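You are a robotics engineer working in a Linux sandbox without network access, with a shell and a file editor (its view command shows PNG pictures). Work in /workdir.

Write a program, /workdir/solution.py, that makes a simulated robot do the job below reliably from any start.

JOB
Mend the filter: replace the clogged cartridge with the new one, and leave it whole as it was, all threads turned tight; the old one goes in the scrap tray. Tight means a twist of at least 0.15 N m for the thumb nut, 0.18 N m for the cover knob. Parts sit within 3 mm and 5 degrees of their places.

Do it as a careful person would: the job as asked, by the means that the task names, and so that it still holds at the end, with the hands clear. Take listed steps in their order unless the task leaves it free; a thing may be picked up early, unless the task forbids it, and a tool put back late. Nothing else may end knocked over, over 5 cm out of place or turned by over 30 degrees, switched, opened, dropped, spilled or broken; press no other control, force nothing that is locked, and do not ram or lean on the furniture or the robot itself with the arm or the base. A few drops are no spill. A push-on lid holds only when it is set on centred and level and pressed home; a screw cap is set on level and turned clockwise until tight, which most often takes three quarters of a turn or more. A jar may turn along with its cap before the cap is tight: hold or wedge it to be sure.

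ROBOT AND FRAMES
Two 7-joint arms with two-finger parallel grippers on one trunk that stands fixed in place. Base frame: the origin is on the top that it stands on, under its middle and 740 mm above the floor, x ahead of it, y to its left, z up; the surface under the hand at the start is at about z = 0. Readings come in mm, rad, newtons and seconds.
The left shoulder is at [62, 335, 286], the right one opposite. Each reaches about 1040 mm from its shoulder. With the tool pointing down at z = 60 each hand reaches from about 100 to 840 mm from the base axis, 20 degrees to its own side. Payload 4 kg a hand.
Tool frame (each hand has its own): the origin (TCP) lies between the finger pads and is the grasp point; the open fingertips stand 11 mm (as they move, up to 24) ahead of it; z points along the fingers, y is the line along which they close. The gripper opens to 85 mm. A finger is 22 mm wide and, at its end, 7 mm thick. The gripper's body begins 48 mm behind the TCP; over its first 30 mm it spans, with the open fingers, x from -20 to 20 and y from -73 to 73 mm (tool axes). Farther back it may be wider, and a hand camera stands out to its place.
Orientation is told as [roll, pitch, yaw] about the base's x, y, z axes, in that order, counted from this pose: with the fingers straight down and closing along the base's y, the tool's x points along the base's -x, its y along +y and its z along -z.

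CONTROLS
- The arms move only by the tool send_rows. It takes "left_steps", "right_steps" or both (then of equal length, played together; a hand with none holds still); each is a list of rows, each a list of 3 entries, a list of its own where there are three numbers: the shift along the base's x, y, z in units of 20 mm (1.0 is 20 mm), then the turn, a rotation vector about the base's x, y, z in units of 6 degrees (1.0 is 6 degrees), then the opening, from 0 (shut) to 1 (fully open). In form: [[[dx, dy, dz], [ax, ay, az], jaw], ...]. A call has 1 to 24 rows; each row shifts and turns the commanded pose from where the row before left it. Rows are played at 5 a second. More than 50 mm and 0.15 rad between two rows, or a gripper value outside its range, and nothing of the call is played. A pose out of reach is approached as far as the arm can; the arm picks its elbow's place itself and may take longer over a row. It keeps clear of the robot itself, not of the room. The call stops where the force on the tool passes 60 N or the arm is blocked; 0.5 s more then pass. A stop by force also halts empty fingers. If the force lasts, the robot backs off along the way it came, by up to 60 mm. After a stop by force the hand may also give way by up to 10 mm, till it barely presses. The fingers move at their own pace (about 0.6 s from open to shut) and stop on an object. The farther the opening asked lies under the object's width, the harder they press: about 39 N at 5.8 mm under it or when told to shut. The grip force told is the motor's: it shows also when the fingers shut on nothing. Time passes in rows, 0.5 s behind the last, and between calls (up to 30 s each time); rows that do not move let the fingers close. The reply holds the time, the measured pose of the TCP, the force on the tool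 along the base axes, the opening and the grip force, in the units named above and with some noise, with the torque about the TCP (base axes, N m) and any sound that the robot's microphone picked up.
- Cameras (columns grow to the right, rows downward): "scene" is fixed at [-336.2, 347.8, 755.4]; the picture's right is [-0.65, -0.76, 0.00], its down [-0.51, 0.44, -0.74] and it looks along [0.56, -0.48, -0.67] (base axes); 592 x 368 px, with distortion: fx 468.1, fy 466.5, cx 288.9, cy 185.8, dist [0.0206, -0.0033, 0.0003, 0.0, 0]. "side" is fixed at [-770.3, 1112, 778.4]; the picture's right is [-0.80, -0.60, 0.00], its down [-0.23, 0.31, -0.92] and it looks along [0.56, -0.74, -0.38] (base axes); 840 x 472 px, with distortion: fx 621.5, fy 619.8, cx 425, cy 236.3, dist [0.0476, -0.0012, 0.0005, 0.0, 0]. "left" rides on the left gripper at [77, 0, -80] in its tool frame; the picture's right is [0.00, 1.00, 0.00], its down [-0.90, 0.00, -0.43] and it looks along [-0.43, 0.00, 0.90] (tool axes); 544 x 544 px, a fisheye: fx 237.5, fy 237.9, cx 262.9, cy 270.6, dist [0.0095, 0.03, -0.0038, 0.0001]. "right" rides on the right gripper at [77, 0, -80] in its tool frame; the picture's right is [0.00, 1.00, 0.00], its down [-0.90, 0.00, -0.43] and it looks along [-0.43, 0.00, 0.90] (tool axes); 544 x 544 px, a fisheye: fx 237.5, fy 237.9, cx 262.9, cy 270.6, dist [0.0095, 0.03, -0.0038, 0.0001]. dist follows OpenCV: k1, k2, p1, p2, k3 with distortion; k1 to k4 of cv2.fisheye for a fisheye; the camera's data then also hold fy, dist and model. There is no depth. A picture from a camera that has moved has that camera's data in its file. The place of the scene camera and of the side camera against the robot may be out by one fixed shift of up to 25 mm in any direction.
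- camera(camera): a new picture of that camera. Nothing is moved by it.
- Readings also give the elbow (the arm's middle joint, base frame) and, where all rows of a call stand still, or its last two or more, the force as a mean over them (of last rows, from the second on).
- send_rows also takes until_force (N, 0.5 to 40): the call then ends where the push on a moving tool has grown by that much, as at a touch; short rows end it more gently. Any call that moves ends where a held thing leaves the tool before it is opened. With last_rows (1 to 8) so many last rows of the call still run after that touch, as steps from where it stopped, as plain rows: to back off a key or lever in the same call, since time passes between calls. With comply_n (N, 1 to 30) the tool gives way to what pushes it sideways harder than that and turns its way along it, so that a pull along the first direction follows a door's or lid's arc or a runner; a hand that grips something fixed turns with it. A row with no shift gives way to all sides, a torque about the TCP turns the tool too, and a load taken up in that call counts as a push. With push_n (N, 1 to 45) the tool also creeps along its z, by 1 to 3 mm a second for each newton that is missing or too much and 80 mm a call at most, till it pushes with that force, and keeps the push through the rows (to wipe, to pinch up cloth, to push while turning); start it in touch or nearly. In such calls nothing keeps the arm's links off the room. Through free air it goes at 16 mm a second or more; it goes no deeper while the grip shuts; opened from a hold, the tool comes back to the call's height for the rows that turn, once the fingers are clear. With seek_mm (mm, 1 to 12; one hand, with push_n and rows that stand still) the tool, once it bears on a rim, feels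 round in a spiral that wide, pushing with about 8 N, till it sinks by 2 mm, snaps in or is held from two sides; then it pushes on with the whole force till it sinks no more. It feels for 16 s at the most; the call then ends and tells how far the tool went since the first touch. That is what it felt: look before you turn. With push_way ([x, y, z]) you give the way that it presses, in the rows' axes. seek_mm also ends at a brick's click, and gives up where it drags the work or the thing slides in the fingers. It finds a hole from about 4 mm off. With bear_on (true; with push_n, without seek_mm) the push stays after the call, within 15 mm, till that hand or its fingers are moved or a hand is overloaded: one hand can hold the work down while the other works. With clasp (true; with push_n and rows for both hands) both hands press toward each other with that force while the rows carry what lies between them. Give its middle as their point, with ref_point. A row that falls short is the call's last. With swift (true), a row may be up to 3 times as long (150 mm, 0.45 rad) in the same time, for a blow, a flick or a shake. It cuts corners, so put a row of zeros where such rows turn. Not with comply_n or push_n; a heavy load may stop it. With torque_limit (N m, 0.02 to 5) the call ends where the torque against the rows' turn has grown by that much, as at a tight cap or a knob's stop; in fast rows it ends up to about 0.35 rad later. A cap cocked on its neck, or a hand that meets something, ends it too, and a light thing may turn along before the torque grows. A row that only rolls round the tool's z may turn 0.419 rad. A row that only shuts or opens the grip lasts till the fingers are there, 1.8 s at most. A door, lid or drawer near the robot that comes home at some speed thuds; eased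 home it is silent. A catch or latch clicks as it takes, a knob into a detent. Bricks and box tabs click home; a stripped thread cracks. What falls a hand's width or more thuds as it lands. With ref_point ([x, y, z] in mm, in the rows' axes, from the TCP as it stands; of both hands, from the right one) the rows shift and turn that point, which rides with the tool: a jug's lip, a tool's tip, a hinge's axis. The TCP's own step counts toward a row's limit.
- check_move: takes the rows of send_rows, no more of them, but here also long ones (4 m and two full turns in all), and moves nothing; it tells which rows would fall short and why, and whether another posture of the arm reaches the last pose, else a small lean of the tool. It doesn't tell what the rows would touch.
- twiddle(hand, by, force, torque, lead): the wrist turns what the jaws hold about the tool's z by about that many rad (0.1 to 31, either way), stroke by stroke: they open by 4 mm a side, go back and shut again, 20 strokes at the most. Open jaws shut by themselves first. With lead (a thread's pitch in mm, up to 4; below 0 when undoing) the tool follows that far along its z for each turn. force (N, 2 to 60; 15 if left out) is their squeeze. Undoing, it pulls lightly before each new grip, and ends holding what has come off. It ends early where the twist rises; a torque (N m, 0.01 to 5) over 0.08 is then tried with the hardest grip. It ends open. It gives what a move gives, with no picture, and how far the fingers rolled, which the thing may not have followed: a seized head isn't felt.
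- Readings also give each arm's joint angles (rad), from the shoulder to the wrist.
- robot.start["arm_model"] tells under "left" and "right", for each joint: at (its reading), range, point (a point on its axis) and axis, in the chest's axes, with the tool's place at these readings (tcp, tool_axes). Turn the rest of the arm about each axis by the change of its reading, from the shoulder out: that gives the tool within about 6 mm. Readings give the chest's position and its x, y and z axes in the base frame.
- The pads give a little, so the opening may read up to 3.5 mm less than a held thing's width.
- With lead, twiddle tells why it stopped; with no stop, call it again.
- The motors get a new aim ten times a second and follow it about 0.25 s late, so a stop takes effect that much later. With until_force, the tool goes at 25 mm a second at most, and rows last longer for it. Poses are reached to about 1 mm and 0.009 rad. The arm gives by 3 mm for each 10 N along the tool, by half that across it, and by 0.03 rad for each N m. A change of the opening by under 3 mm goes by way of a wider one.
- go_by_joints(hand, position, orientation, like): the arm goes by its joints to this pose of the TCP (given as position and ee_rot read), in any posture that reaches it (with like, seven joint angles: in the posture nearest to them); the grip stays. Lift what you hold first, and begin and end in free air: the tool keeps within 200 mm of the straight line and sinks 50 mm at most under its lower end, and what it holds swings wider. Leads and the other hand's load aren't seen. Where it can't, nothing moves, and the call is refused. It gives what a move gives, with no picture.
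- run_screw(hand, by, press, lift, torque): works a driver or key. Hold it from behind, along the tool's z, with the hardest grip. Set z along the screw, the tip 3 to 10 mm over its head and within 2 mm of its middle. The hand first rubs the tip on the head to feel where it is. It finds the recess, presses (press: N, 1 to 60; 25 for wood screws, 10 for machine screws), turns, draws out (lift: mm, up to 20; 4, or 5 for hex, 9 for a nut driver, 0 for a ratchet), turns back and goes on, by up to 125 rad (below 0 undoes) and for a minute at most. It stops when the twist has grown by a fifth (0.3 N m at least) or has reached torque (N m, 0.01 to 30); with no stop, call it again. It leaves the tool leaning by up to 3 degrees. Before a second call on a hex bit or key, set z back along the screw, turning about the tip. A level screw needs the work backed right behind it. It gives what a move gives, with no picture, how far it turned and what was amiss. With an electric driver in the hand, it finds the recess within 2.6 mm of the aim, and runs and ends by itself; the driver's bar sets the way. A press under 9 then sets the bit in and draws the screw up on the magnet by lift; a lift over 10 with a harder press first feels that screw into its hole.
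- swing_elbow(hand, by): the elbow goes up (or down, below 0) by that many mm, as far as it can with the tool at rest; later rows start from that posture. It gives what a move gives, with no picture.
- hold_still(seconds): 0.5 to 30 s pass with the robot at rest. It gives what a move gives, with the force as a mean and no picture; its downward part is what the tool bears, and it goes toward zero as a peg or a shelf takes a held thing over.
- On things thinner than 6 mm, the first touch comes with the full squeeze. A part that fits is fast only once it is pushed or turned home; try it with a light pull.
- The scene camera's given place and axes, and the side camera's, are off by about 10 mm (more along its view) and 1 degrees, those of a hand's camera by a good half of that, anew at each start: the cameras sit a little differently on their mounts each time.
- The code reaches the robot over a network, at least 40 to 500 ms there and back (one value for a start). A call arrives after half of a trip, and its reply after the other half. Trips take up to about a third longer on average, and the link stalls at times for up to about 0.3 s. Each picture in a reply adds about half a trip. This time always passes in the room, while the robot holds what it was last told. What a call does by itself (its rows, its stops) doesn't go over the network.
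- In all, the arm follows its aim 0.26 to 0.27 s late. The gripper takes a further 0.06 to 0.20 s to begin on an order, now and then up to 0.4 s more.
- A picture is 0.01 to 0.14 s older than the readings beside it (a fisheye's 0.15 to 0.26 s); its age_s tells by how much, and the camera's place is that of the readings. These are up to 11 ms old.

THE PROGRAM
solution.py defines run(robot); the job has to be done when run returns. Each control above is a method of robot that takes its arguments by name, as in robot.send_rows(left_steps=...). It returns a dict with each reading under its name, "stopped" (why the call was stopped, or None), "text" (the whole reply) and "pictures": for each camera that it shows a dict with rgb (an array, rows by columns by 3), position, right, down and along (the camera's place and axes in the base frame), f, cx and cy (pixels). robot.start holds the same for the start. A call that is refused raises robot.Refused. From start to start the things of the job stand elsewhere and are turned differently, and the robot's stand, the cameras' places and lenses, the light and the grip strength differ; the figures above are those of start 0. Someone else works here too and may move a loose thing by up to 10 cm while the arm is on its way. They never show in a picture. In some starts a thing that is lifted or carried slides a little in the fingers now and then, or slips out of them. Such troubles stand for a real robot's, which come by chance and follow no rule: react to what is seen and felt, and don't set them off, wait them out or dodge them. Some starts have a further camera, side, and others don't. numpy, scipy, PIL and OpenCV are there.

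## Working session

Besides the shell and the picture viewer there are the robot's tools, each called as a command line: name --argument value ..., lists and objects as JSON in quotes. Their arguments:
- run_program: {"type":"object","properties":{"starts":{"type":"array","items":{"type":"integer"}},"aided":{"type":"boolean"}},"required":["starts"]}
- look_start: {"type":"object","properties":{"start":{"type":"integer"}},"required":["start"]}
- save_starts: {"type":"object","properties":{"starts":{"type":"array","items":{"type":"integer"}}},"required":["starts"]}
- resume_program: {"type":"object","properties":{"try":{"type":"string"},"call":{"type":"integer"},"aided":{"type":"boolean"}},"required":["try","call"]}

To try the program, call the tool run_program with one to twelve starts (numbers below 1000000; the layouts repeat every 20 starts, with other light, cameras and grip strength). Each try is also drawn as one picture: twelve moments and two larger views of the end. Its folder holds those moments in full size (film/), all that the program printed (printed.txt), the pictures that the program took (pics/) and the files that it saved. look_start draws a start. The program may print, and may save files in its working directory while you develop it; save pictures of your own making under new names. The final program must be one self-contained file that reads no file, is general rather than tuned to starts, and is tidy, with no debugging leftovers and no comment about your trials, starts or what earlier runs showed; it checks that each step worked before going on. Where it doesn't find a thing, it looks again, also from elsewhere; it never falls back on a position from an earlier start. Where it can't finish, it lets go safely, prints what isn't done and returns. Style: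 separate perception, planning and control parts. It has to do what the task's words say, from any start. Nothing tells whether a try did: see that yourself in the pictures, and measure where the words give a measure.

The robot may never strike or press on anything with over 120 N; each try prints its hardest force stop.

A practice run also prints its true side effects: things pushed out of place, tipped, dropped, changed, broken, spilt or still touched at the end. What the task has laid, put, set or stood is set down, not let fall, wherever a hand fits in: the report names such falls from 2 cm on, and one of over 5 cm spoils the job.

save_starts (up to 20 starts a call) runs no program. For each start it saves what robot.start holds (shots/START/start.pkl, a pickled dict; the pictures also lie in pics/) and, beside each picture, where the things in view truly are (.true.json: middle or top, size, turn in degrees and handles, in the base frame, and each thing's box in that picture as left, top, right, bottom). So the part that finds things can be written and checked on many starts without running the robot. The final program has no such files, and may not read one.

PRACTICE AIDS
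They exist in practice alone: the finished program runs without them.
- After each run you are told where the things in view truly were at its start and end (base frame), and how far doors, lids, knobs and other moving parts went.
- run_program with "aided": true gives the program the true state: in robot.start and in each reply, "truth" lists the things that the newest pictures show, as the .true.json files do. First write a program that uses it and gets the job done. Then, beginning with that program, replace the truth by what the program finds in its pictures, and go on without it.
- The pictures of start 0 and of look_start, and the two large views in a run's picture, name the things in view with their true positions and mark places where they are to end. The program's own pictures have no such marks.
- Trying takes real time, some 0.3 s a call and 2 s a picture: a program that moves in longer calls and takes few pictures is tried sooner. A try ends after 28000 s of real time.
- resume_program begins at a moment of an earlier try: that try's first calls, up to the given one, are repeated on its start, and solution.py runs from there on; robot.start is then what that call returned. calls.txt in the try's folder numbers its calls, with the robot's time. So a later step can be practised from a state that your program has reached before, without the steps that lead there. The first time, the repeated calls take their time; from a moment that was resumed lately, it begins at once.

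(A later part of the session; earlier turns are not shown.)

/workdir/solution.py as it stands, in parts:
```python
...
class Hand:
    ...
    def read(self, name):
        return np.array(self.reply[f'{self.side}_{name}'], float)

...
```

```bash
cd /workdir && cat src/e_crew.py
```

```text
# ======================================================================================================
# Handling: the two hands at the bench
# ======================================================================================================

SLIDE = 12.0        # how far a part may have slid in the fingers
TILTS = (0.0, -0.35, -0.7, 0.35)
OVERVIEWS = ((-0.7, 0), (-1.1, 0.9), (-0.3, -0.9), (-0.7, 1.8), (-0.7, -1.8))


class Crew:
    """The worker is the hand that is better placed for the filter; the helper brings and takes what it
    can't reach. While one of them is in use, the other rests out of its way."""

    def __init__(self, robot):
        self.hands = [Hand(robot, side) for side in ('left', 'right')]
        self.worker, self.helper = self.hands
        self.bench = Bench([hand.base for hand in self.hands])
        self.resting = set()

    # ---- getting about

    def go(self, hand, goal, then=()):
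        """Takes a hand to a pose from which it can go on through further ones. Returns whether it could."""
        for path in clear_routes(self.bench, hand.base, hand.pose, goal, hand.opening, hand.held)[:8]:
            corners = path[np.unique(np.linspace(0, len(path) - 1, 6).round().astype(int))]
            if hand.can_pass([*corners, goal, *then]):
                if path[0, 2] > hand.pose[2] + 2:
                    hand.move(path[0])
                if path[-1, 2] > goal[2] + 2:
                    hand.move(path[-1], by_way_of=path)
                    hand.move(goal, pause=2)
                else:
                    hand.move(goal, by_way_of=[*path, goal], pause=2)
                return True
        return False

    def approach(self, hand, options, over):
        """Takes a hand over the first of these poses that it can get down to. Returns that pose, or None."""
        return next((pose for pose in options if self.go(hand, over(pose), then=[pose])), None)

    def rest(self, hand):
        if hand in self.resting:
            return
        radius, way, z = (220, -0.35, 430) if hand is self.worker else (280, 1.2, 480)
        goal = polar_pose(hand.base, radius, way * hand.outward, z)
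        if not self.go(hand, goal):
            hand.rise_to(330)
        hand.reposture(goal)
        self.resting.add(hand)

    def use(self, hand):
        self.rest(self.helper if hand is self.worker else self.worker)
        self.resting.discard(hand)

    def back_off(self, hand):
        """Gets a hand up from whatever it was at. What is fast on the stud stays there."""
        if hand in self.resting:
            return
        hand.take_measured()
        clear = at_least(hand.pose, OVER_STUD + COVER.grip)
        if hand.held in self.bench.stack or not hand.held or hand.feel(clear, force=10):
            if hand.held and hand.held not in self.bench.stack:
                self.bench.lose(hand.held, hand.pose[:2])
            hand.release(max(hand.opening, hand.read('width') + 16, KNOB.width + 16))
            hand.feel(clear, force=10)

    # ---- looking

    def look(self, hand):
        """Takes a picture, and follows up any loose part that it shows to be gone from its place."""
        picture = hand.picture()
        view = View(picture, hand.lens, self.bench.sample_points(picture['position']))
        for part, place in list(self.bench.loose.items()):
            if share_of(view, 'plain', place, part.radius, part.height) > 0.8:
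                self.spot(view, part)
        return view

    def spot(self, view, part):
        fix = spot_part(view, part, self.bench.loose[part], 150, partial(self.bench.is_free, part))
        if fix:
            self.bench.loose[part] = fix.place
        return fix

    def survey(self):
        """Finds the filter, the new cartridge and the tray from high above, and then the filter exactly."""
        self.resting.clear()
        for hand in self.hands:
            hand.opening = FULL_OPENING
            hand.rise_to(400)
        for hand in sorted(self.hands, key=lambda hand: hand.outward * hand.pose[1]):
            hand.reposture(overview(hand.base, hand.outward, *OVERVIEWS[0]))
        views = []
        for way, twist in OVERVIEWS:
            for hand in self.hands:
                hand.move(overview(hand.base, hand.outward, way, twist), pause=2)
                views.append(self.look(hand))
            filter_likeness, stud = likely_places(views, filter_score, KNOB.seat + KNOB.height)[0]
            cartridge_likeness, place = likely_places(views, partial(part_score, part=NEW), NEW.height)[0]
            tray = find_tray(views)
            if tray and min(filter_likeness, cartridge_likeness) > 0.5:
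                break
        if not tray or min(filter_likeness, cartridge_likeness) < 0.2:
            raise Failure('the filter, the new cartridge and the tray were not all found')
        self.bench.stud, self.bench.tray, self.bench.loose[NEW] = stud, tray, place
        self.worker, self.helper = sorted(self.hands, key=lambda hand: abs(apart(hand.base, stud) - 480))
        self.bench.chart(views)
        self.study_knob(self.helper)
        if not any(self.study_knob(self.worker) < 1 for _ in range(3)):
            raise Failure('the knob could not be measured')
        self.bench.tray = find_tray(views) or tray
        self.bench.chart(views)

    def study_knob(self, hand):
        """Finds the filter's axis, and how the hand's camera sits on its mount, from views all round the knob.
        Returns by how much the views then still differ."""
        self.use(hand)
        top, place, views, fixes = KNOB.seat + KNOB.height, self.bench.stud, [], []
        for over, twist in ((110, 0), (70, 1.6), (38, 1.6), (38, 0), (38, -1.6), (80, -1.6), (60, 0)):
            if self.go(hand, pose_at(place, top + over, bearing(hand.base, place) + twist)):
                view = self.look(hand)
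                fix = fit_part(view, KNOB, place, KNOB.seat, reach=14 if fixes else 24)
                if fix.sure:
                    views.append(view)
                    fixes.append(fix)
                    place = np.mean([fix.place for fix in fixes], 0)
        if len(fixes) < 4:
            return np.inf
        self.bench.stud = hand.lens.calibrate([view.picture for view in views],
                                              [at_height(fix.place, top) for fix in fixes])
        places = [fit_part(view, KNOB, self.bench.stud, KNOB.seat, reach=3).place for view in views]
        return float(np.median(apart(places, self.bench.stud)))

    def locate(self, hand, part):
        """Looks for a part on the bench round where it was last seen. Returns a fix, or None."""
        for z, twists in ((120, (0, 0.8, -0.8)), (170, (1.6, -1.6, 0.8)), (170, (-1.6, -0.8, 0))):
            if any(self.go(hand, pose) for pose in vantages(hand.base, self.bench.loose[part], part.height + z, twists)):
                fix = self.spot(self.look(hand), part)
                if fix:
                    return fix
        return None

    def locate_tray(self, hand):
        """Looks for the tray round where it was last seen."""
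        self.use(hand)
        for twists in ((0, 0.8, -0.8), (1.6, -1.6, 0.8), (-1.6, -0.8, 0)):
            last = self.bench.tray.centre
            short = last - 70 * unit(bearing(hand.base, last) + twists[0])
            if any(self.go(hand, pose) for pose in vantages(hand.base, short, 190, twists)):
                tray = find_tray([self.look(hand)])
                if tray:
                    self.bench.tray = tray
                    return
        raise Failure('the scrap tray was not found again')

    def guesses(self, part, place):
        """Where a missing part may be: at its last place, or else where something like it shows from high above."""
        yield place
        views = []
        for hand in self.hands:
            self.use(hand)
            views += [self.look(hand) for way, twist in OVERVIEWS[:3]
                      if self.go(hand, overview(hand.base, hand.outward, way, twist))]
        for likeness, guess in likely_places(views, partial(part_score, part=part), part.height):
            if likeness > 0.1 and self.bench.is_free(part, guess):
                yield guess

    def search(self, part, place):
        """Looks for a missing part on the bench. Returns whether it was found."""
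        for guess in self.guesses(part, place):
            hand = min(self.hands, key=lambda hand: abs(apart(hand.base, guess) - 450) - 80 * (hand is self.worker))
            self.use(hand)
            self.bench.loose[part] = guess
            if self.locate(hand, part):
                return True
            del self.bench.loose[part]
        return False

    # ---- taking and leaving

    def can_take(self, hand, part, place, foot=0.0, tilt=0.0, roomy=False):
        return next(grip_options(self.bench, hand.base, part, place, foot, tilt, roomy=roomy), None) is not None

    def has_room(self, part, place, pose):
        return has_room(self.bench.height_maps(aim=place)[-1], part, pose)

    def close_on(self, hand, part, pose):
        """Comes down on a part along the fingers and grips it. Returns whether it is held."""
        hand.move(backed_off(pose, 45))
        if not hand.feel(pose):
            hand.true_up()
            if hand.grip(part):
                return True
            hand.release(opening_for(part))
        hand.move(backed_off(pose, HOVER))
        return False

    def pick(self, hand, part, tilt=0.0):
        """Takes a part up from the bench. Returns False if this hand can't get at it so."""
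        for _ in range(5):
            if not self.can_take(hand, part, self.bench.loose[part], tilt=tilt):
                return False
            self.use(hand)
            hand.opening = opening_for(part)
            fix = self.locate(hand, part)
            if not fix:
                break
            options = grip_options(self.bench, hand.base, part, fix.place, 0, tilt, fix.phase)
            pose = self.approach(hand, options, lambda pose: backed_off(pose, HOVER))
            if pose is None:
                return False
            near = fit_part(self.look(hand), part, fix.place, 0, reach=8)
            if near.sure and self.has_room(part, fix.place, pose) and self.close_on(
                    hand, part, grip_pose(part, near.place, 0, on_flats(pose[3], part, near.phase), tilt)):
                del self.bench.loose[part]
                hand.move(raised(hand.pose, GAP + 6))
                return True
        raise Lost(part, self.bench.loose[part])

    def lower(self, hand, pose):
        """Lowers the held part till it stands and lets go. Returns False if it met something too soon."""
        part, over = hand.held, hand.pose
        too_soon = over[2] > pose[2] + 25 and hand.feel(raised(pose, 20))
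        if too_soon or not hand.feel(raised(pose, -SLIDE), pace=2) or hand.pose[2] > pose[2] + SLIDE:
            hand.move(over)
            return False
        hand.release(part.width + 16)
        hand.move(backed_off(hand.pose, HOVER), pause=2)
        return True

    def put_down(self, hand, taker=None, tilt=0.0):
        """Stands the held part on a free spot where the taker, or else the same hand, can take it with this tilt."""
        part, taker = hand.held, taker or hand
        for spot in self.bench.free_spots(part, [(hand.base, hand.grip_tilt), (taker.base, tilt)]):
            if not self.can_take(taker, part, spot, tilt=tilt, roomy=True):
                continue
            pose = self.approach(hand, grip_options(self.bench, hand.base, part, spot, 0, hand.grip_tilt),
                                 lambda pose: raised(pose, GAP + 6))
            if pose is not None and self.lower(hand, pose):
                self.bench.loose[part] = spot
                if not self.spot(self.look(hand), part):
                    raise Lost(part, spot)
                return
        raise Failure(f'there is no free spot for the {part.name}')

    def fetch(self, part, hand, tilt=0.0):
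        """Gets a part into a hand with this tilt, if need be by way of a better spot. Returns whether it did."""
        for _ in range(3):
            for holder in self.hands:
                if holder.held and holder is hand and abs(hand.grip_tilt - tilt) < 0.05:
                    return True
                if holder.held:
                    self.put_down(holder, hand, tilt)
            if self.pick(hand, part, tilt):
                return True
            ways = [(other, lean) for lean in TILTS for other in self.hands if (other, lean) != (hand, tilt)]
            if not any(self.pick(other, part, lean) for other, lean in ways):
                break
        return False

    def put_in_tray(self, hand):
        """Stands the held part in the middle of the tray. Returns False if this hand can't get there so."""
        part, tilt = hand.held, hand.grip_tilt
        for _ in range(4):
            if not self.can_take(hand, part, self.bench.tray.centre, TRAY_FLOOR, tilt):
                return False
            centre = self.bench.tray.centre
            pose = self.approach(hand, grip_options(self.bench, hand.base, part, centre, TRAY_FLOOR, tilt),
                                 lambda pose: raised(pose, TRAY_HEIGHT + GAP))
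            if pose is None:
                return False
            if share_of(self.look(hand), 'red', centre, 36, TRAY_FLOOR) > 0.8 and self.lower(hand, pose):
                if not lies_in_tray(self.look(hand), part, self.bench.tray):
                    raise Lost(part, centre)
                return True
            self.locate_tray(hand)
        raise Failure(f'the {part.name} could not be set down in the tray')

    def scrap(self, part):
        """Gets a part that a hand holds, or that stands on the bench, into the tray."""
        for tilt in TILTS:
            for hand in sorted((self.worker, self.helper), key=lambda hand: not hand.held):
                if (self.can_take(hand, part, self.bench.tray.centre, TRAY_FLOOR, tilt)
                        and self.fetch(part, hand, tilt) and self.put_in_tray(hand)):
                    return
        raise Failure('the scrap tray is out of reach')

    def is_scrapped(self, part):
        """Looks whether a part lies in the tray."""
        hand = min(self.hands, key=lambda hand: abs(apart(hand.base, self.bench.tray.centre) - 450))
        self.locate_tray(hand)
        return lies_in_tray(self.look(hand), part, self.bench.tray)
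```

```bash
cd /workdir && cat src/f_job.py src/dev.py; cat build.py
```

```text
# ======================================================================================================
# The job
# ======================================================================================================

TURN = 2 * np.pi
MOST_TURNS = 12
TRIES = 8


class Filter:
    """The work of one hand at the stud."""

    def __init__(self, crew, hand):
        self.crew, self.bench, self.hand = crew, crew.bench, hand

    def pose(self, part, foot, heading):
        return grip_pose(part, self.bench.stud, foot, heading)

    def gets_over(self, part):
        """Brings the hand over the stud, at the height that clears it with this part. Returns whether it could."""
        self.crew.use(self.hand)
        self.hand.opening = self.hand.opening if self.hand.held else opening_for(part)
        options = grip_options(self.bench, self.hand.base, part, self.bench.stud, part.seat)
        return self.crew.approach(self.hand, options, lambda pose: at_least(pose, OVER_STUD + part.grip)) is not None

    def come_over(self, part):
        if not self.gets_over(part):
            raise Failure('the filter is out of reach')

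    def look(self, part):
        self.come_over(part)
        return self.crew.look(self.hand)

    def search(self, part):
        """Looks whether a missing part is on the stud, and notes how high."""
        view = self.look(part)
        for foot in (self.bench.thread_top[part], *np.arange(part.seat, STUD_TIP, 4)):
            if is_on_stud(view, part, self.bench.stud, foot):
                self.bench.stack[part] = foot
                return True
        return False

    def plan_strokes(self, part, phase, screwing_on):
        """Picks the headings (low, high) to turn between, and brings the hand over the stud at the first one."""
        self.crew.use(self.hand)
        for strokes in stroke_options(self.bench, self.hand.base, part, phase):
            first, last = strokes[::-1] if screwing_on else strokes
            then = [self.pose(part, part.seat, first), self.pose(part, part.seat, last), self.pose(part, OVER_STUD, last)]
            if self.crew.go(self.hand, self.pose(part, OVER_STUD, first), then):
                return strokes
        raise Failure(f'the wrist has no room to turn the {part.name}')

    def regrip(self, part, heading):
        """Lets go of a part on its thread, winds the wrist to a heading and grips it again."""
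        hand, pose = self.hand, self.pose(part, self.bench.stack[part], heading)
        hand.release(part.width + 16)
        if hand.roll(heading) or hand.play([pose] * 2):
            raise Failure('the wrist could not be wound back')
        hand.true_up()
        if not hand.grip(part):
            raise Lost(part, self.bench.stud)

    def take_off(self, part):
        """Takes the top part off the stud."""
        hand, foot = self.hand, self.bench.stack[part]
        fix = fit_part(self.look(part), part, self.bench.stud, foot, reach=5)
        if part.pitch:
            low, high = self.plan_strokes(part, fix.phase, screwing_on=False)
        if not self.crew.close_on(hand, part, self.pose(part, foot, hand.pose[3])):
            raise Lost(part, self.bench.stud)
        if part.pitch:
            self.unscrew(part, low, high)
        if hand.feel(at_least(hand.pose, OVER_STUD + part.grip), force=10):
            raise Failure(f'the {part.name} does not come off')
        del self.bench.stack[part]

    def unscrew(self, part, low, high):
        """Turns the held part back till a light pull lifts it, and notes how high its thread goes."""
        hand, stack, rise = self.hand, self.bench.stack, part.pitch * (high - low) / TURN
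        if stack[part] > part.seat and not hand.is_held_back():
            return
        while stack[part] < part.seat + MOST_TURNS * part.pitch:
            if hand.roll(high, rise=rise, torque_limit=1.0):
                break
            if not hand.is_held_back():
                return
            stack[part] += rise
            self.bench.thread_top[part] = max(self.bench.thread_top[part], stack[part])
            self.regrip(part, low)
        raise Failure(f'the {part.name} does not come undone')

    def slide_on(self, part, foot):
        """Lowers the held part over the stud till its foot bears at about this height."""
        hand = self.hand
        home = self.pose(part, foot, hand.pose[3])
        over = self.pose(part, OVER_STUD, hand.pose[3])

        def bears_over(force):
            if not hand.feel(raised(hand.pose, home[2] - SLIDE - hand.pose[2]), force, pace=2):
                raise Failure(f'the {part.name} does not come to bear on the filter')
            return hand.pose[2] - home[2]

        for _ in range(2):
            hand.true_up()
            if bears_over(4) < 3 or bears_over(6) < 3:
                return
            hand.seek()
            if hand.pose[2] < home[2] + 3 or bears_over(6) < 0.8 * SLIDE:
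                return
            hand.feel(at_least(hand.pose, over[2]), force=10)
            hand.move(over, pause=2)
        raise Failure(f'the {part.name} does not go over the stud')

    def feel_foot(self, part):
        """The height of the top part's foot, by a touch of the fingertips on either side of the stud."""
        hand = self.hand
        seated = pose_at(self.bench.stud, part.seat + part.height + FINGERTIP, hand.pose[3])
        hand.move(raised(seated, 24))
        hand.set_jaws(20)
        hand.feel(raised(seated, -5), pace=2)
        foot = part.seat + hand.pose[2] - seated[2]
        hand.move(raised(seated, 24))
        return foot

    def set_on(self, part):
        """Puts a held part that has no thread on its seat."""
        self.come_over(part)
        self.slide_on(part, part.seat)
        self.bench.stack[part] = part.seat
        self.hand.release(part.width + 16)
        foot = self.feel_foot(part)
        if abs(foot - part.seat) > 3:
            self.bench.stack[part] = max(foot, part.seat)
            raise Failure(f'the {part.name} does not sit in its place')

    def screw_on(self, part):
        """Screws the held part on till it is tight."""
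        hand, (low, high) = self.hand, self.plan_strokes(part, None, screwing_on=True)
        for _ in range(3):
            self.slide_on(part, self.bench.thread_top[part] + 0.3 * part.pitch)
            hand.roll(low, push_n=4)
            if hand.is_held_back():
                break
            hand.feel(at_least(hand.pose, OVER_STUD + part.grip), force=10)
            hand.move(self.pose(part, OVER_STUD, high), pause=2)
        else:
            raise Failure(f'the thread of the {part.name} does not catch')
        self.screw_down(part, low, high)
        self.bench.stack[part] = part.seat
        hand.release(part.width + 16)
        hand.move(at_least(hand.pose, TOWER + 40))
        if not is_on_stud(self.look(part), part, self.bench.stud, part.seat):
            raise Lost(part, self.bench.stud)

    def screw_down(self, part, low, high):
        """Turns quickly nearly as far as the part was undone, and slowly from there till it is tight."""
        hand, snug = self.hand, False
        left = (self.bench.thread_top[part] - part.seat) / part.pitch * TURN - (high - low)
        while left > -3 * TURN:
            start = on_flats(high, part, hand.pose[3])
            self.bench.stack[part] = part.seat + part.pitch * max(0.0, left) / TURN
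            self.regrip(part, start)
            if snug and self.tighten(part):
                if left > TURN:
                    raise Failure(f'the {part.name} jams on its thread')
                return
            quick = min(left - 0.4 * TURN, hand.pose[3] - low)
            snug = quick > 0.4 and hand.roll(hand.pose[3] - quick, rise=-part.pitch * quick / TURN, torque_limit=0.2)
            if not snug and hand.pose[3] > low + 0.1:
                snug = hand.roll(low, pace=0.07, torque_limit=0.12) or hand.twist() > 0.12
            left -= start - hand.pose[3]
        raise Failure(f'the {part.name} does not get tight')

    def tighten(self, part):
        """Turns on in small steps till three readings show twice the twist that is asked for, or the fingers
        slide. Returns whether the part is tight."""
        twists = [0.0] * 3
        for step in range(30):
            self.hand.roll(self.hand.pose[3] - 0.04)
            twists = sorted([*twists, self.hand.twist()])[1:]
            if twists[0] > 2 * part.twist or (step > 8 and twists[0] < 0.07):
                break
        return twists[0] > 1.3 * part.twist


class Job:
    """The steps in their order. Each can be taken up again from whatever state a mishap has left."""

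    def __init__(self, robot):
        self.troubles = (Failure, robot.Refused)
        self.crew = Crew(robot)
        self.bench = self.crew.bench
        self.steps = [('find the things', self.crew.survey),
                      *((f'take off the {part.name}', partial(self.lay_aside, part)) for part in (KNOB, COVER, NUT)),
                      (f'scrap the {OLD.name}', partial(self.scrap, OLD)),
                      *((f'put on the {part.name}', partial(self.fit, part)) for part in (NEW, NUT, COVER, KNOB))]

    @property
    def filter(self):
        return Filter(self.crew, self.crew.worker)

    def lay_aside(self, part):
        if part in self.bench.stack:
            self.filter.take_off(part)
            self.crew.put_down(self.crew.worker)

    def scrap(self, part):
        """The helper takes the part off the stud itself if only that hand reaches the tray upright."""
        crew, tray = self.crew, self.bench.tray.centre
        if part in self.bench.stack:
            suits_helper = (crew.can_take(crew.helper, part, tray, TRAY_FLOOR)
                            and not crew.can_take(crew.worker, part, tray, TRAY_FLOOR))
            hand = crew.helper if suits_helper else crew.worker
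            crew.locate_tray(hand)
            work = Filter(crew, hand)
            (work if work.gets_over(part) else self.filter).take_off(part)
        if part in self.bench.loose or any(hand.held for hand in crew.hands):
            crew.scrap(part)

    def fit(self, part):
        if part in self.bench.stack:
            self.filter.take_off(part)
        if not self.crew.fetch(part, self.crew.worker):
            raise Failure(f'the {part.name} is out of reach')
        (self.filter.screw_on if part.pitch else self.filter.set_on)(part)

    def find(self, part, place):
        """Looks for a missing part wherever it may have got to. Returns whether it was found."""
        return (apart(place, self.bench.stud) < 60 and self.filter.search(part)
                or part is OLD and self.bench.tray.depth(place) > -60 and self.crew.is_scrapped(part)
                or self.crew.search(part, place))

    def empty_hands(self):
        """Backs off and stands a held part on the bench, so that it will be gripped anew."""
        for hand in self.crew.hands:
            self.crew.back_off(hand)
            if hand.held:
                self.crew.put_down(hand)

    def recover(self):
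        self.empty_hands()
        for part, place in list(self.bench.missing.items()):
            if not self.find(part, place):
                raise GiveUp(f'the {part.name} is nowhere to be found')
            del self.bench.missing[part]

    def attempt(self, step):
        """Does a step, and again after a mishap. Returns the last trouble if it can't be done."""
        trouble = None
        for _ in range(TRIES):
            try:
                if trouble:
                    self.recover()
                return step()
            except self.troubles as mishap:
                trouble = mishap
                if isinstance(mishap, Lost):
                    self.bench.lose(mishap.part, mishap.place)
                if isinstance(mishap, GiveUp):
                    break
        return trouble

    def withdraw(self):
        self.empty_hands()
        for hand in self.crew.hands:
            self.crew.rest(hand)

    def do(self):
        for number, (_, step) in enumerate(self.steps):
            trouble = self.attempt(step)
            if trouble:
                print(f'Stopped, since {trouble}. Not done: {", ".join(name for name, _ in self.steps[number:])}.')
                break
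        if self.bench.stud is not None:
            self.bench.missing.clear()
            self.attempt(self.withdraw)


def run(robot):
    Job(robot).do()
import pickle as _pk, time as _tm, traceback as _tb, inspect as _ins
np.set_printoptions(precision=2, suppress=True, linewidth=200)
_LOG = []
_NAMES = {'cover knob': 'K', 'filter cover': 'C', 'thumb nut': 'N', 'clogged cartridge': 'O', 'new cartridge': 'W', 'vac scrap': 'T'}
_KEY = {'cover knob': 'K', 'cover': 'C', 'thumb nut': 'N', 'clogged cartridge': 'O', 'new cartridge': 'W'}
_TRUTH = {}
def _log(*a):
    with open('log.txt', 'a') as f: f.write(' '.join(str(x) for x in a) + '\n')
def _f(v, n=1): return ','.join(('%.' + str(n) + 'f') % x for x in v)
class _Robot:
    def __init__(s, robot):
        s._r = robot; s.start = robot.start; s.Refused = robot.Refused; s.n = 0; s.pics = 0; s.clock = 0
    def __getattr__(s, name):
        def call(**k):
            s.n += 1
            who = [f.function for f in _ins.stack(0)[1:6] if f.function not in ('play', '<genexpr>', '<lambda>', 'wrap')][:2]
            try: r = getattr(s._r, name)(**k)
            except Exception as e:
                _log(' ', s.n, name, 'REFUSED', str(e)[:300]); raise
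            side = k.get('hand') or k.get('camera') or next((x[:-6] for x in k if x.endswith('_steps')), None) or s.side
            s.side = side
            if name == 'camera':
                _TRUTH.clear(); out = []
                for t in r.get('truth') or []:
                    if t['name'] in _NAMES:
                        _TRUTH[_NAMES[t['name']]] = t
                        out.append('%s%s' % (_NAMES[t['name']], _f(t.get('centre', t.get('top')), 0)) + ('/t%d' % t['tilt'] if t.get('tilt') else '') + ('/y%d' % t['yaw'] if t['name'] in ('cover knob', 'vac scrap', 'thumb nut') else ''))
                s.pics += 1
                P = dict(r['pictures'][side]); P['truth'] = r.get('truth'); P['mount'] = next(h.lens.mount for h in _CREW[0].hands if h.side == side)
                _pk.dump(P, open('p%03d.pkl' % s.n, 'wb'))
                _log(' ', s.n, 'PIC', side, ' '.join(out))
            elif name == 'check_move':
                if 'fall short' in r['text']: _log(' ', s.n, 'check NO', r['text'][:200].replace('\n', ' '))
            else:
                s.clock = r['clock']
                o = {a: b for a, b in k.items() if not a.endswith('_steps') and a not in ('hand', 'like', 'position', 'orientation')}
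                rows = next((len(b) for a, b in k.items() if a.endswith('_steps')), '')
                extra = [l for l in r['text'].split('\n') if not l.startswith(('left', 'right', 'chest', 'clock', 'stopped'))]
                _log(' ', s.n, 't%.0f' % r['clock'], side[0].upper(), '<'.join(who), rows, *('%s=%s' % x for x in o.items()), 'p', _f(r[side + '_position']), 'r', _f(r[side + '_ee_rot'], 3),
                     'F', _f(r.get(side + '_mean force', r[side + '_wrist_force'])), 'Tz', r[side + '_torque'][2], 'w', r[side + '_width'], 'q', _f(r[side + '_joint angles']) + ',' + _f(r[side + '_elbow'], 0),
                     ('STOP ' + r['stopped'][11:75]) if r['stopped'] else '', ' | '.join(extra)[:200])
            return r
        return call
_CREW = []
def _trace(cls, *names):
    for name in names:
        def make(f, name):
            def wrap(self, *a, **k):
                if isinstance(self, Crew) and not _CREW: _CREW.append(self)
                _log('#', name, *[getattr(x, 'name', None) or getattr(x, 'side', None) or x for x in a], k and {a: getattr(b, 'side', b) for a, b in k.items()} or '')
                r = f(self, *a, **k)
                if r is not None and not hasattr(r, 'picture'): _log('#', name, '->', r)
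                if name in ('study_knob', 'survey'): _log('#  stud', self.bench.stud, 'worker', self.worker.side, [h.lens.mount * [1, 1, 1, 57, 57, 57] for h in self.hands], self.bench.tray, self.bench.loose.values())
                if name == 'locate_tray': _log('#  tray', self.bench.tray)
                return r
            return wrap
        if hasattr(cls, name): setattr(cls, name, make(getattr(cls, name), name))
_trace(Crew, 'survey', 'study_knob', 'locate_tray', 'pick', 'put_down', 'fetch', 'put_in_tray', 'scrap', 'search', 'stand_up', 'is_scrapped')
_trace(Job, 'recover', 'find')
_TROUBLES = []
_ROBOT = []
def _noted(self, *a):
    Exception.__init__(self, *a); _TROUBLES.append('%d:%s' % (_ROBOT[0].n, a[0])); _log('# !!! TROUBLE', a[0])
Failure.__init__ = _noted
_trace(Filter, 'take_off', 'set_on', 'screw_on', 'feel_foot', 'slide_on', 'plan_strokes', 'tighten', 'screw_down', 'search')
_fit_part = fit_part
def fit_part(view, part, guess, foot, reach=10):
    fix = _fit_part(view, part, guess, foot, reach)
    t = _TRUTH.get(_KEY[part.name])
    _log('   fit', part.name, 'foot %.1f' % foot, 'at', _f(fix.place), 'guess-off', _f(fix.place - np.asarray(guess)[:2]), 'ph %.0f e %.2f c %.2f' % (np.degrees(fix.phase) % 60, fix.edges, fix.colour), '' if fix.sure else 'UNSURE',
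         ('err ' + _f(fix.place - t['centre'][:2]) + ' truefoot %d' % t['foot_top_z'][0]) if t else '')
    return fix
_run = run
def run(robot):
    r = _Robot(robot); _ROBOT.append(r); t = _tm.process_time()
    try:
        _run(r)
        print('returned at t=%.0f calls=%d pics=%d cpu=%.0f' % (r.clock, r.n, r.pics, _tm.process_time() - t), *_TROUBLES[:6], sep='; ')
    except Exception as e:
        _log(_tb.format_exc())
        print('EXC t=%.0f call %d' % (r.clock, r.n), repr(e)[:200], *_TROUBLES[:6], sep='; ')
        for _ in range(1): r.hold_still(seconds=1); r.camera(camera=r.side)
import sys,glob
src=''.join(open(f).read() for f in sorted(glob.glob('/workdir/src/[a-y]_*.py')))
open('/workdir/lib.py','w').write(src)
if len(sys.argv)>1:
    for extra in sys.argv[1:]:
        if extra!='final': src+='\n\n'+open(f'/workdir/src/{extra}.py').read()
    open('/workdir/solution.py','w').write(src.rstrip('\n')+'\n')
```

```bash
cd /workdir && python3 build.py dev && python3 -c "import ast;ast.parse(open('solution.py').read())" && echo ok
```

```text
ok
```

run_program --starts '[52,55,58,59,60,61,62,63]' --aided true

```text
start 52: the program ran to its end; ended at 886 s after 475 calls; force stops 0; side effects: none; picture: runs/022_start52/film.png
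truly, at the start (base frame, mm): new cartridge middle [267.0, -226.0, 16.0], turned 36.0 degrees; filter cover middle [190.0, -170.0, 67.0], turned -90.0 degrees; thumb nut middle [190.0, -170.0, 80.0], turned -90.0 degrees; cover knob middle [190.0, -170.0, 108.0], turned -90.0 degrees; clogged cartridge middle [190.0, -170.0, 58.0], turned -90.0 degrees; vac scrap top [188.0, 78.0, 4.0], turned -69.0 degrees; filter leaflet middle [529.0, -306.0, 133.0], turned -98.0 degrees; scrap tray middle [188.0, 78.0, 18.0], turned -69.0 degrees
truly, at the end (base frame, mm): new cartridge middle [190.0, -170.0, 58.0], turned 0.0 degrees; filter cover middle [191.0, -170.0, 67.0], turned -62.0 degrees; thumb nut middle [190.0, -170.0, 80.0], turned 132.0 degrees; cover knob middle [190.0, -170.0, 108.0], turned 101.0 degrees; clogged cartridge middle [189.0, 77.0, 20.0], turned 11.0 degrees; vac scrap top [188.0, 78.0, 4.0], turned -69.0 degrees
returned at t=886 calls=475 pics=36 cpu=28

start 55: the program ran to its end; ended at 1006 s after 479 calls; force stops 0; side effects: none; picture: runs/022_start55/film.png
truly, at the start (base frame, mm): new cartridge middle [31.0, 103.0, 16.0], turned -90.0 degrees; filter cover middle [297.0, 240.0, 67.0], turned -135.0 degrees; thumb nut middle [297.0, 240.0, 80.0], turned -135.0 degrees; cover knob middle [297.0, 240.0, 108.0], turned -135.0 degrees; clogged cartridge middle [297.0, 240.0, 58.0], turned -135.0 degrees; vac scrap top [379.0, 433.0, 4.0], turned -169.0 degrees; filter leaflet middle [539.0, 18.0, 133.0], turned -128.0 degrees; scrap tray middle [379.0, 433.0, 18.0], turned -169.0 degrees
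truly, at the end (base frame, mm): new cartridge middle [296.0, 240.0, 58.0], turned -118.0 degrees; filter cover middle [297.0, 241.0, 67.0], turned -135.0 degrees; thumb nut middle [297.0, 240.0, 80.0], turned -144.0 degrees; cover knob middle [297.0, 240.0, 108.0], turned -177.0 degrees; clogged cartridge middle [378.0, 432.0, 20.0], turned -7.0 degrees; vac scrap top [379.0, 433.0, 4.0], turned -169.0 degrees
returned at t=1006 calls=479 pics=39 cpu=32

start 58: the program ran to its end; ended at 888 s after 489 calls; force stops 0; side effects: none; picture: runs/022_start58/film.png
truly, at the start (base frame, mm): new cartridge middle [178.0, -211.0, 16.0], turned -22.0 degrees; filter cover middle [190.0, -70.0, 67.0], turned -90.0 degrees; thumb nut middle [190.0, -70.0, 80.0], turned -90.0 degrees; cover knob middle [190.0, -70.0, 108.0], turned -90.0 degrees; clogged cartridge middle [190.0, -70.0, 58.0], turned -90.0 degrees; vac scrap top [198.0, 160.0, 4.0], turned -124.0 degrees; filter leaflet middle [506.0, 32.0, 133.0], turned -99.0 degrees
truly, at the end (base frame, mm): new cartridge middle [190.0, -70.0, 58.0], turned -17.0 degrees; filter cover middle [191.0, -70.0, 67.0], turned -85.0 degrees; thumb nut middle [190.0, -70.0, 80.0], turned 140.0 degrees; cover knob middle [190.0, -70.0, 108.0], turned -109.0 degrees; clogged cartridge middle [197.0, 158.0, 20.0], turned 160.0 degrees; vac scrap top [198.0, 160.0, 4.0], turned -124.0 degrees; scrap tray middle [198.0, 160.0, 18.0], turned -124.0 degrees
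returned at t=888 calls=489 pics=38 cpu=30

start 59: the program ran to its end; ended at 1569 s after 747 calls; force stops 0; side effects: none; picture: runs/022_start59/film.png
truly, at the start (base frame, mm): new cartridge middle [245.0, 90.0, 16.0], turned -106.0 degrees; filter cover middle [297.0, 240.0, 67.0], turned -135.0 degrees; thumb nut middle [297.0, 240.0, 80.0], turned -135.0 degrees; cover knob middle [297.0, 240.0, 108.0], turned -135.0 degrees; clogged cartridge middle [297.0, 240.0, 58.0], turned -135.0 degrees; vac scrap top [418.0, 328.0, 4.0], turned -142.0 degrees; filter leaflet middle [391.0, -22.0, 133.0], turned -144.0 degrees; scrap tray middle [418.0, 328.0, 18.0], turned -142.0 degrees
truly, at the end (base frame, mm): new cartridge middle [297.0, 240.0, 58.0], turned -106.0 degrees; filter cover middle [297.0, 240.0, 67.0], turned -135.0 degrees; thumb nut middle [297.0, 240.0, 80.0], turned -173.0 degrees; cover knob middle [297.0, 240.0, 108.0], turned 109.0 degrees; clogged cartridge middle [418.0, 329.0, 20.0], turned -143.0 degrees; vac scrap top [418.0, 328.0, 4.0], turned -142.0 degrees; filter leaflet middle [391.0, -22.0, 133.0], turned -144.0 degrees
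returned at t=1569 calls=747 pics=41 cpu=56; 410:the cover knob does not go over the stud; 477:there is no free spot for the cover knob; 544:there is no free spot for the cover knob; 611:there is no free spot for the cover knob; 643:the cover knob was lost

start 60: the program ran to its end; ended at 897 s after 491 calls; force stops 0; side effects: none; picture: runs/022_start60/film.png
truly, at the start (base frame, mm): new cartridge middle [152.0, -201.0, 16.0], turned -1.0 degrees; filter cover middle [190.0, -70.0, 67.0], turned -90.0 degrees; thumb nut middle [190.0, -70.0, 80.0], turned -90.0 degrees; cover knob middle [190.0, -70.0, 108.0], turned -90.0 degrees; clogged cartridge middle [190.0, -70.0, 58.0], turned -90.0 degrees; vac scrap top [134.0, 161.0, 4.0], turned -69.0 degrees; filter leaflet middle [554.0, -140.0, 133.0], turned -83.0 degrees; thread sealant tin middle [605.0, 390.0, 38.0], turned -76.0 degrees
truly, at the end (base frame, mm): new cartridge middle [189.0, -71.0, 58.0], turned -2.0 degrees; filter cover middle [189.0, -70.0, 67.0], turned -89.0 degrees; thumb nut middle [190.0, -70.0, 80.0], turned 140.0 degrees; cover knob middle [190.0, -70.0, 108.0], turned 107.0 degrees; clogged cartridge middle [133.0, 160.0, 20.0], turned -129.0 degrees; vac scrap top [134.0, 161.0, 4.0], turned -69.0 degrees
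returned at t=897 calls=491 pics=38 cpu=30

start 61: the program ran to its end; ended at 933 s after 476 calls; force stops 0; side effects: none; picture: runs/022_start61/film.png
truly, at the start (base frame, mm): new cartridge middle [252.0, 336.0, 16.0], turned -116.0 degrees; filter cover middle [297.0, 240.0, 67.0], turned -135.0 degrees; thumb nut middle [297.0, 240.0, 80.0], turned -135.0 degrees; cover knob middle [297.0, 240.0, 108.0], turned -135.0 degrees; clogged cartridge middle [297.0, 240.0, 58.0], turned -135.0 degrees; vac scrap top [373.0, 387.0, 4.0], turned -107.0 degrees; filter leaflet middle [407.0, 31.0, 133.0], turned -126.0 degrees; scrap tray middle [373.0, 387.0, 18.0], turned -107.0 degrees
truly, at the end (base frame, mm): new cartridge middle [297.0, 240.0, 58.0], turned -152.0 degrees; filter cover middle [298.0, 240.0, 67.0], turned -136.0 degrees; thumb nut middle [297.0, 240.0, 80.0], turned -142.0 degrees; cover knob middle [297.0, 240.0, 108.0], turned 64.0 degrees; clogged cartridge middle [372.0, 386.0, 20.0], turned -132.0 degrees; vac scrap top [373.0, 387.0, 4.0], turned -107.0 degrees
returned at t=933 calls=476 pics=36 cpu=29

start 62: the program ran to its end; ended at 953 s after 515 calls; force stops 0; side effects: none; picture: runs/022_start62/film.png
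truly, at the start (base frame, mm): new cartridge middle [323.0, 60.0, 16.0], turned -177.0 degrees; filter cover middle [240.0, 130.0, 67.0], turned -90.0 degrees; thumb nut middle [240.0, 130.0, 80.0], turned -90.0 degrees; cover knob middle [240.0, 130.0, 108.0], turned -90.0 degrees; clogged cartridge middle [240.0, 130.0, 58.0], turned -90.0 degrees; vac scrap top [287.0, 388.0, 4.0], turned -104.0 degrees; filter leaflet middle [608.0, 141.0, 133.0], turned -102.0 degrees; scrap tray middle [287.0, 388.0, 18.0], turned -104.0 degrees; thread sealant tin middle [655.0, 590.0, 38.0], turned -76.0 degrees
truly, at the end (base frame, mm): new cartridge middle [241.0, 130.0, 58.0], turned -76.0 degrees; filter cover middle [239.0, 130.0, 67.0], turned -90.0 degrees; thumb nut middle [240.0, 130.0, 80.0], turned 115.0 degrees; cover knob middle [240.0, 130.0, 108.0], turned 124.0 degrees; clogged cartridge middle [289.0, 388.0, 20.0], turned -149.0 degrees; vac scrap top [287.0, 388.0, 4.0], turned -104.0 degrees
returned at t=953 calls=515 pics=39 cpu=30

start 63: the program ran to its end; ended at 961 s after 500 calls; force stops 0; side effects: none; picture: runs/022_start63/film.png
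truly, at the start (base frame, mm): new cartridge middle [127.0, -183.0, 16.0], turned -140.0 degrees; filter cover middle [240.0, -220.0, 67.0], turned -90.0 degrees; thumb nut middle [240.0, -220.0, 80.0], turned -90.0 degrees; cover knob middle [240.0, -220.0, 108.0], turned -90.0 degrees; clogged cartridge middle [240.0, -220.0, 58.0], turned -90.0 degrees; vac scrap top [137.0, -2.0, 4.0], turned -100.0 degrees; filter leaflet middle [597.0, -278.0, 133.0], turned -78.0 degrees
truly, at the end (base frame, mm): new cartridge middle [240.0, -221.0, 58.0], turned -42.0 degrees; filter cover middle [240.0, -219.0, 67.0], turned -90.0 degrees; thumb nut middle [240.0, -220.0, 80.0], turned -164.0 degrees; cover knob middle [240.0, -220.0, 108.0], turned 107.0 degrees; clogged cartridge middle [137.0, -1.0, 20.0], turned -66.0 degrees; vac scrap top [137.0, -2.0, 4.0], turned -100.0 degrees
returned at t=961 calls=500 pics=38 cpu=30
```

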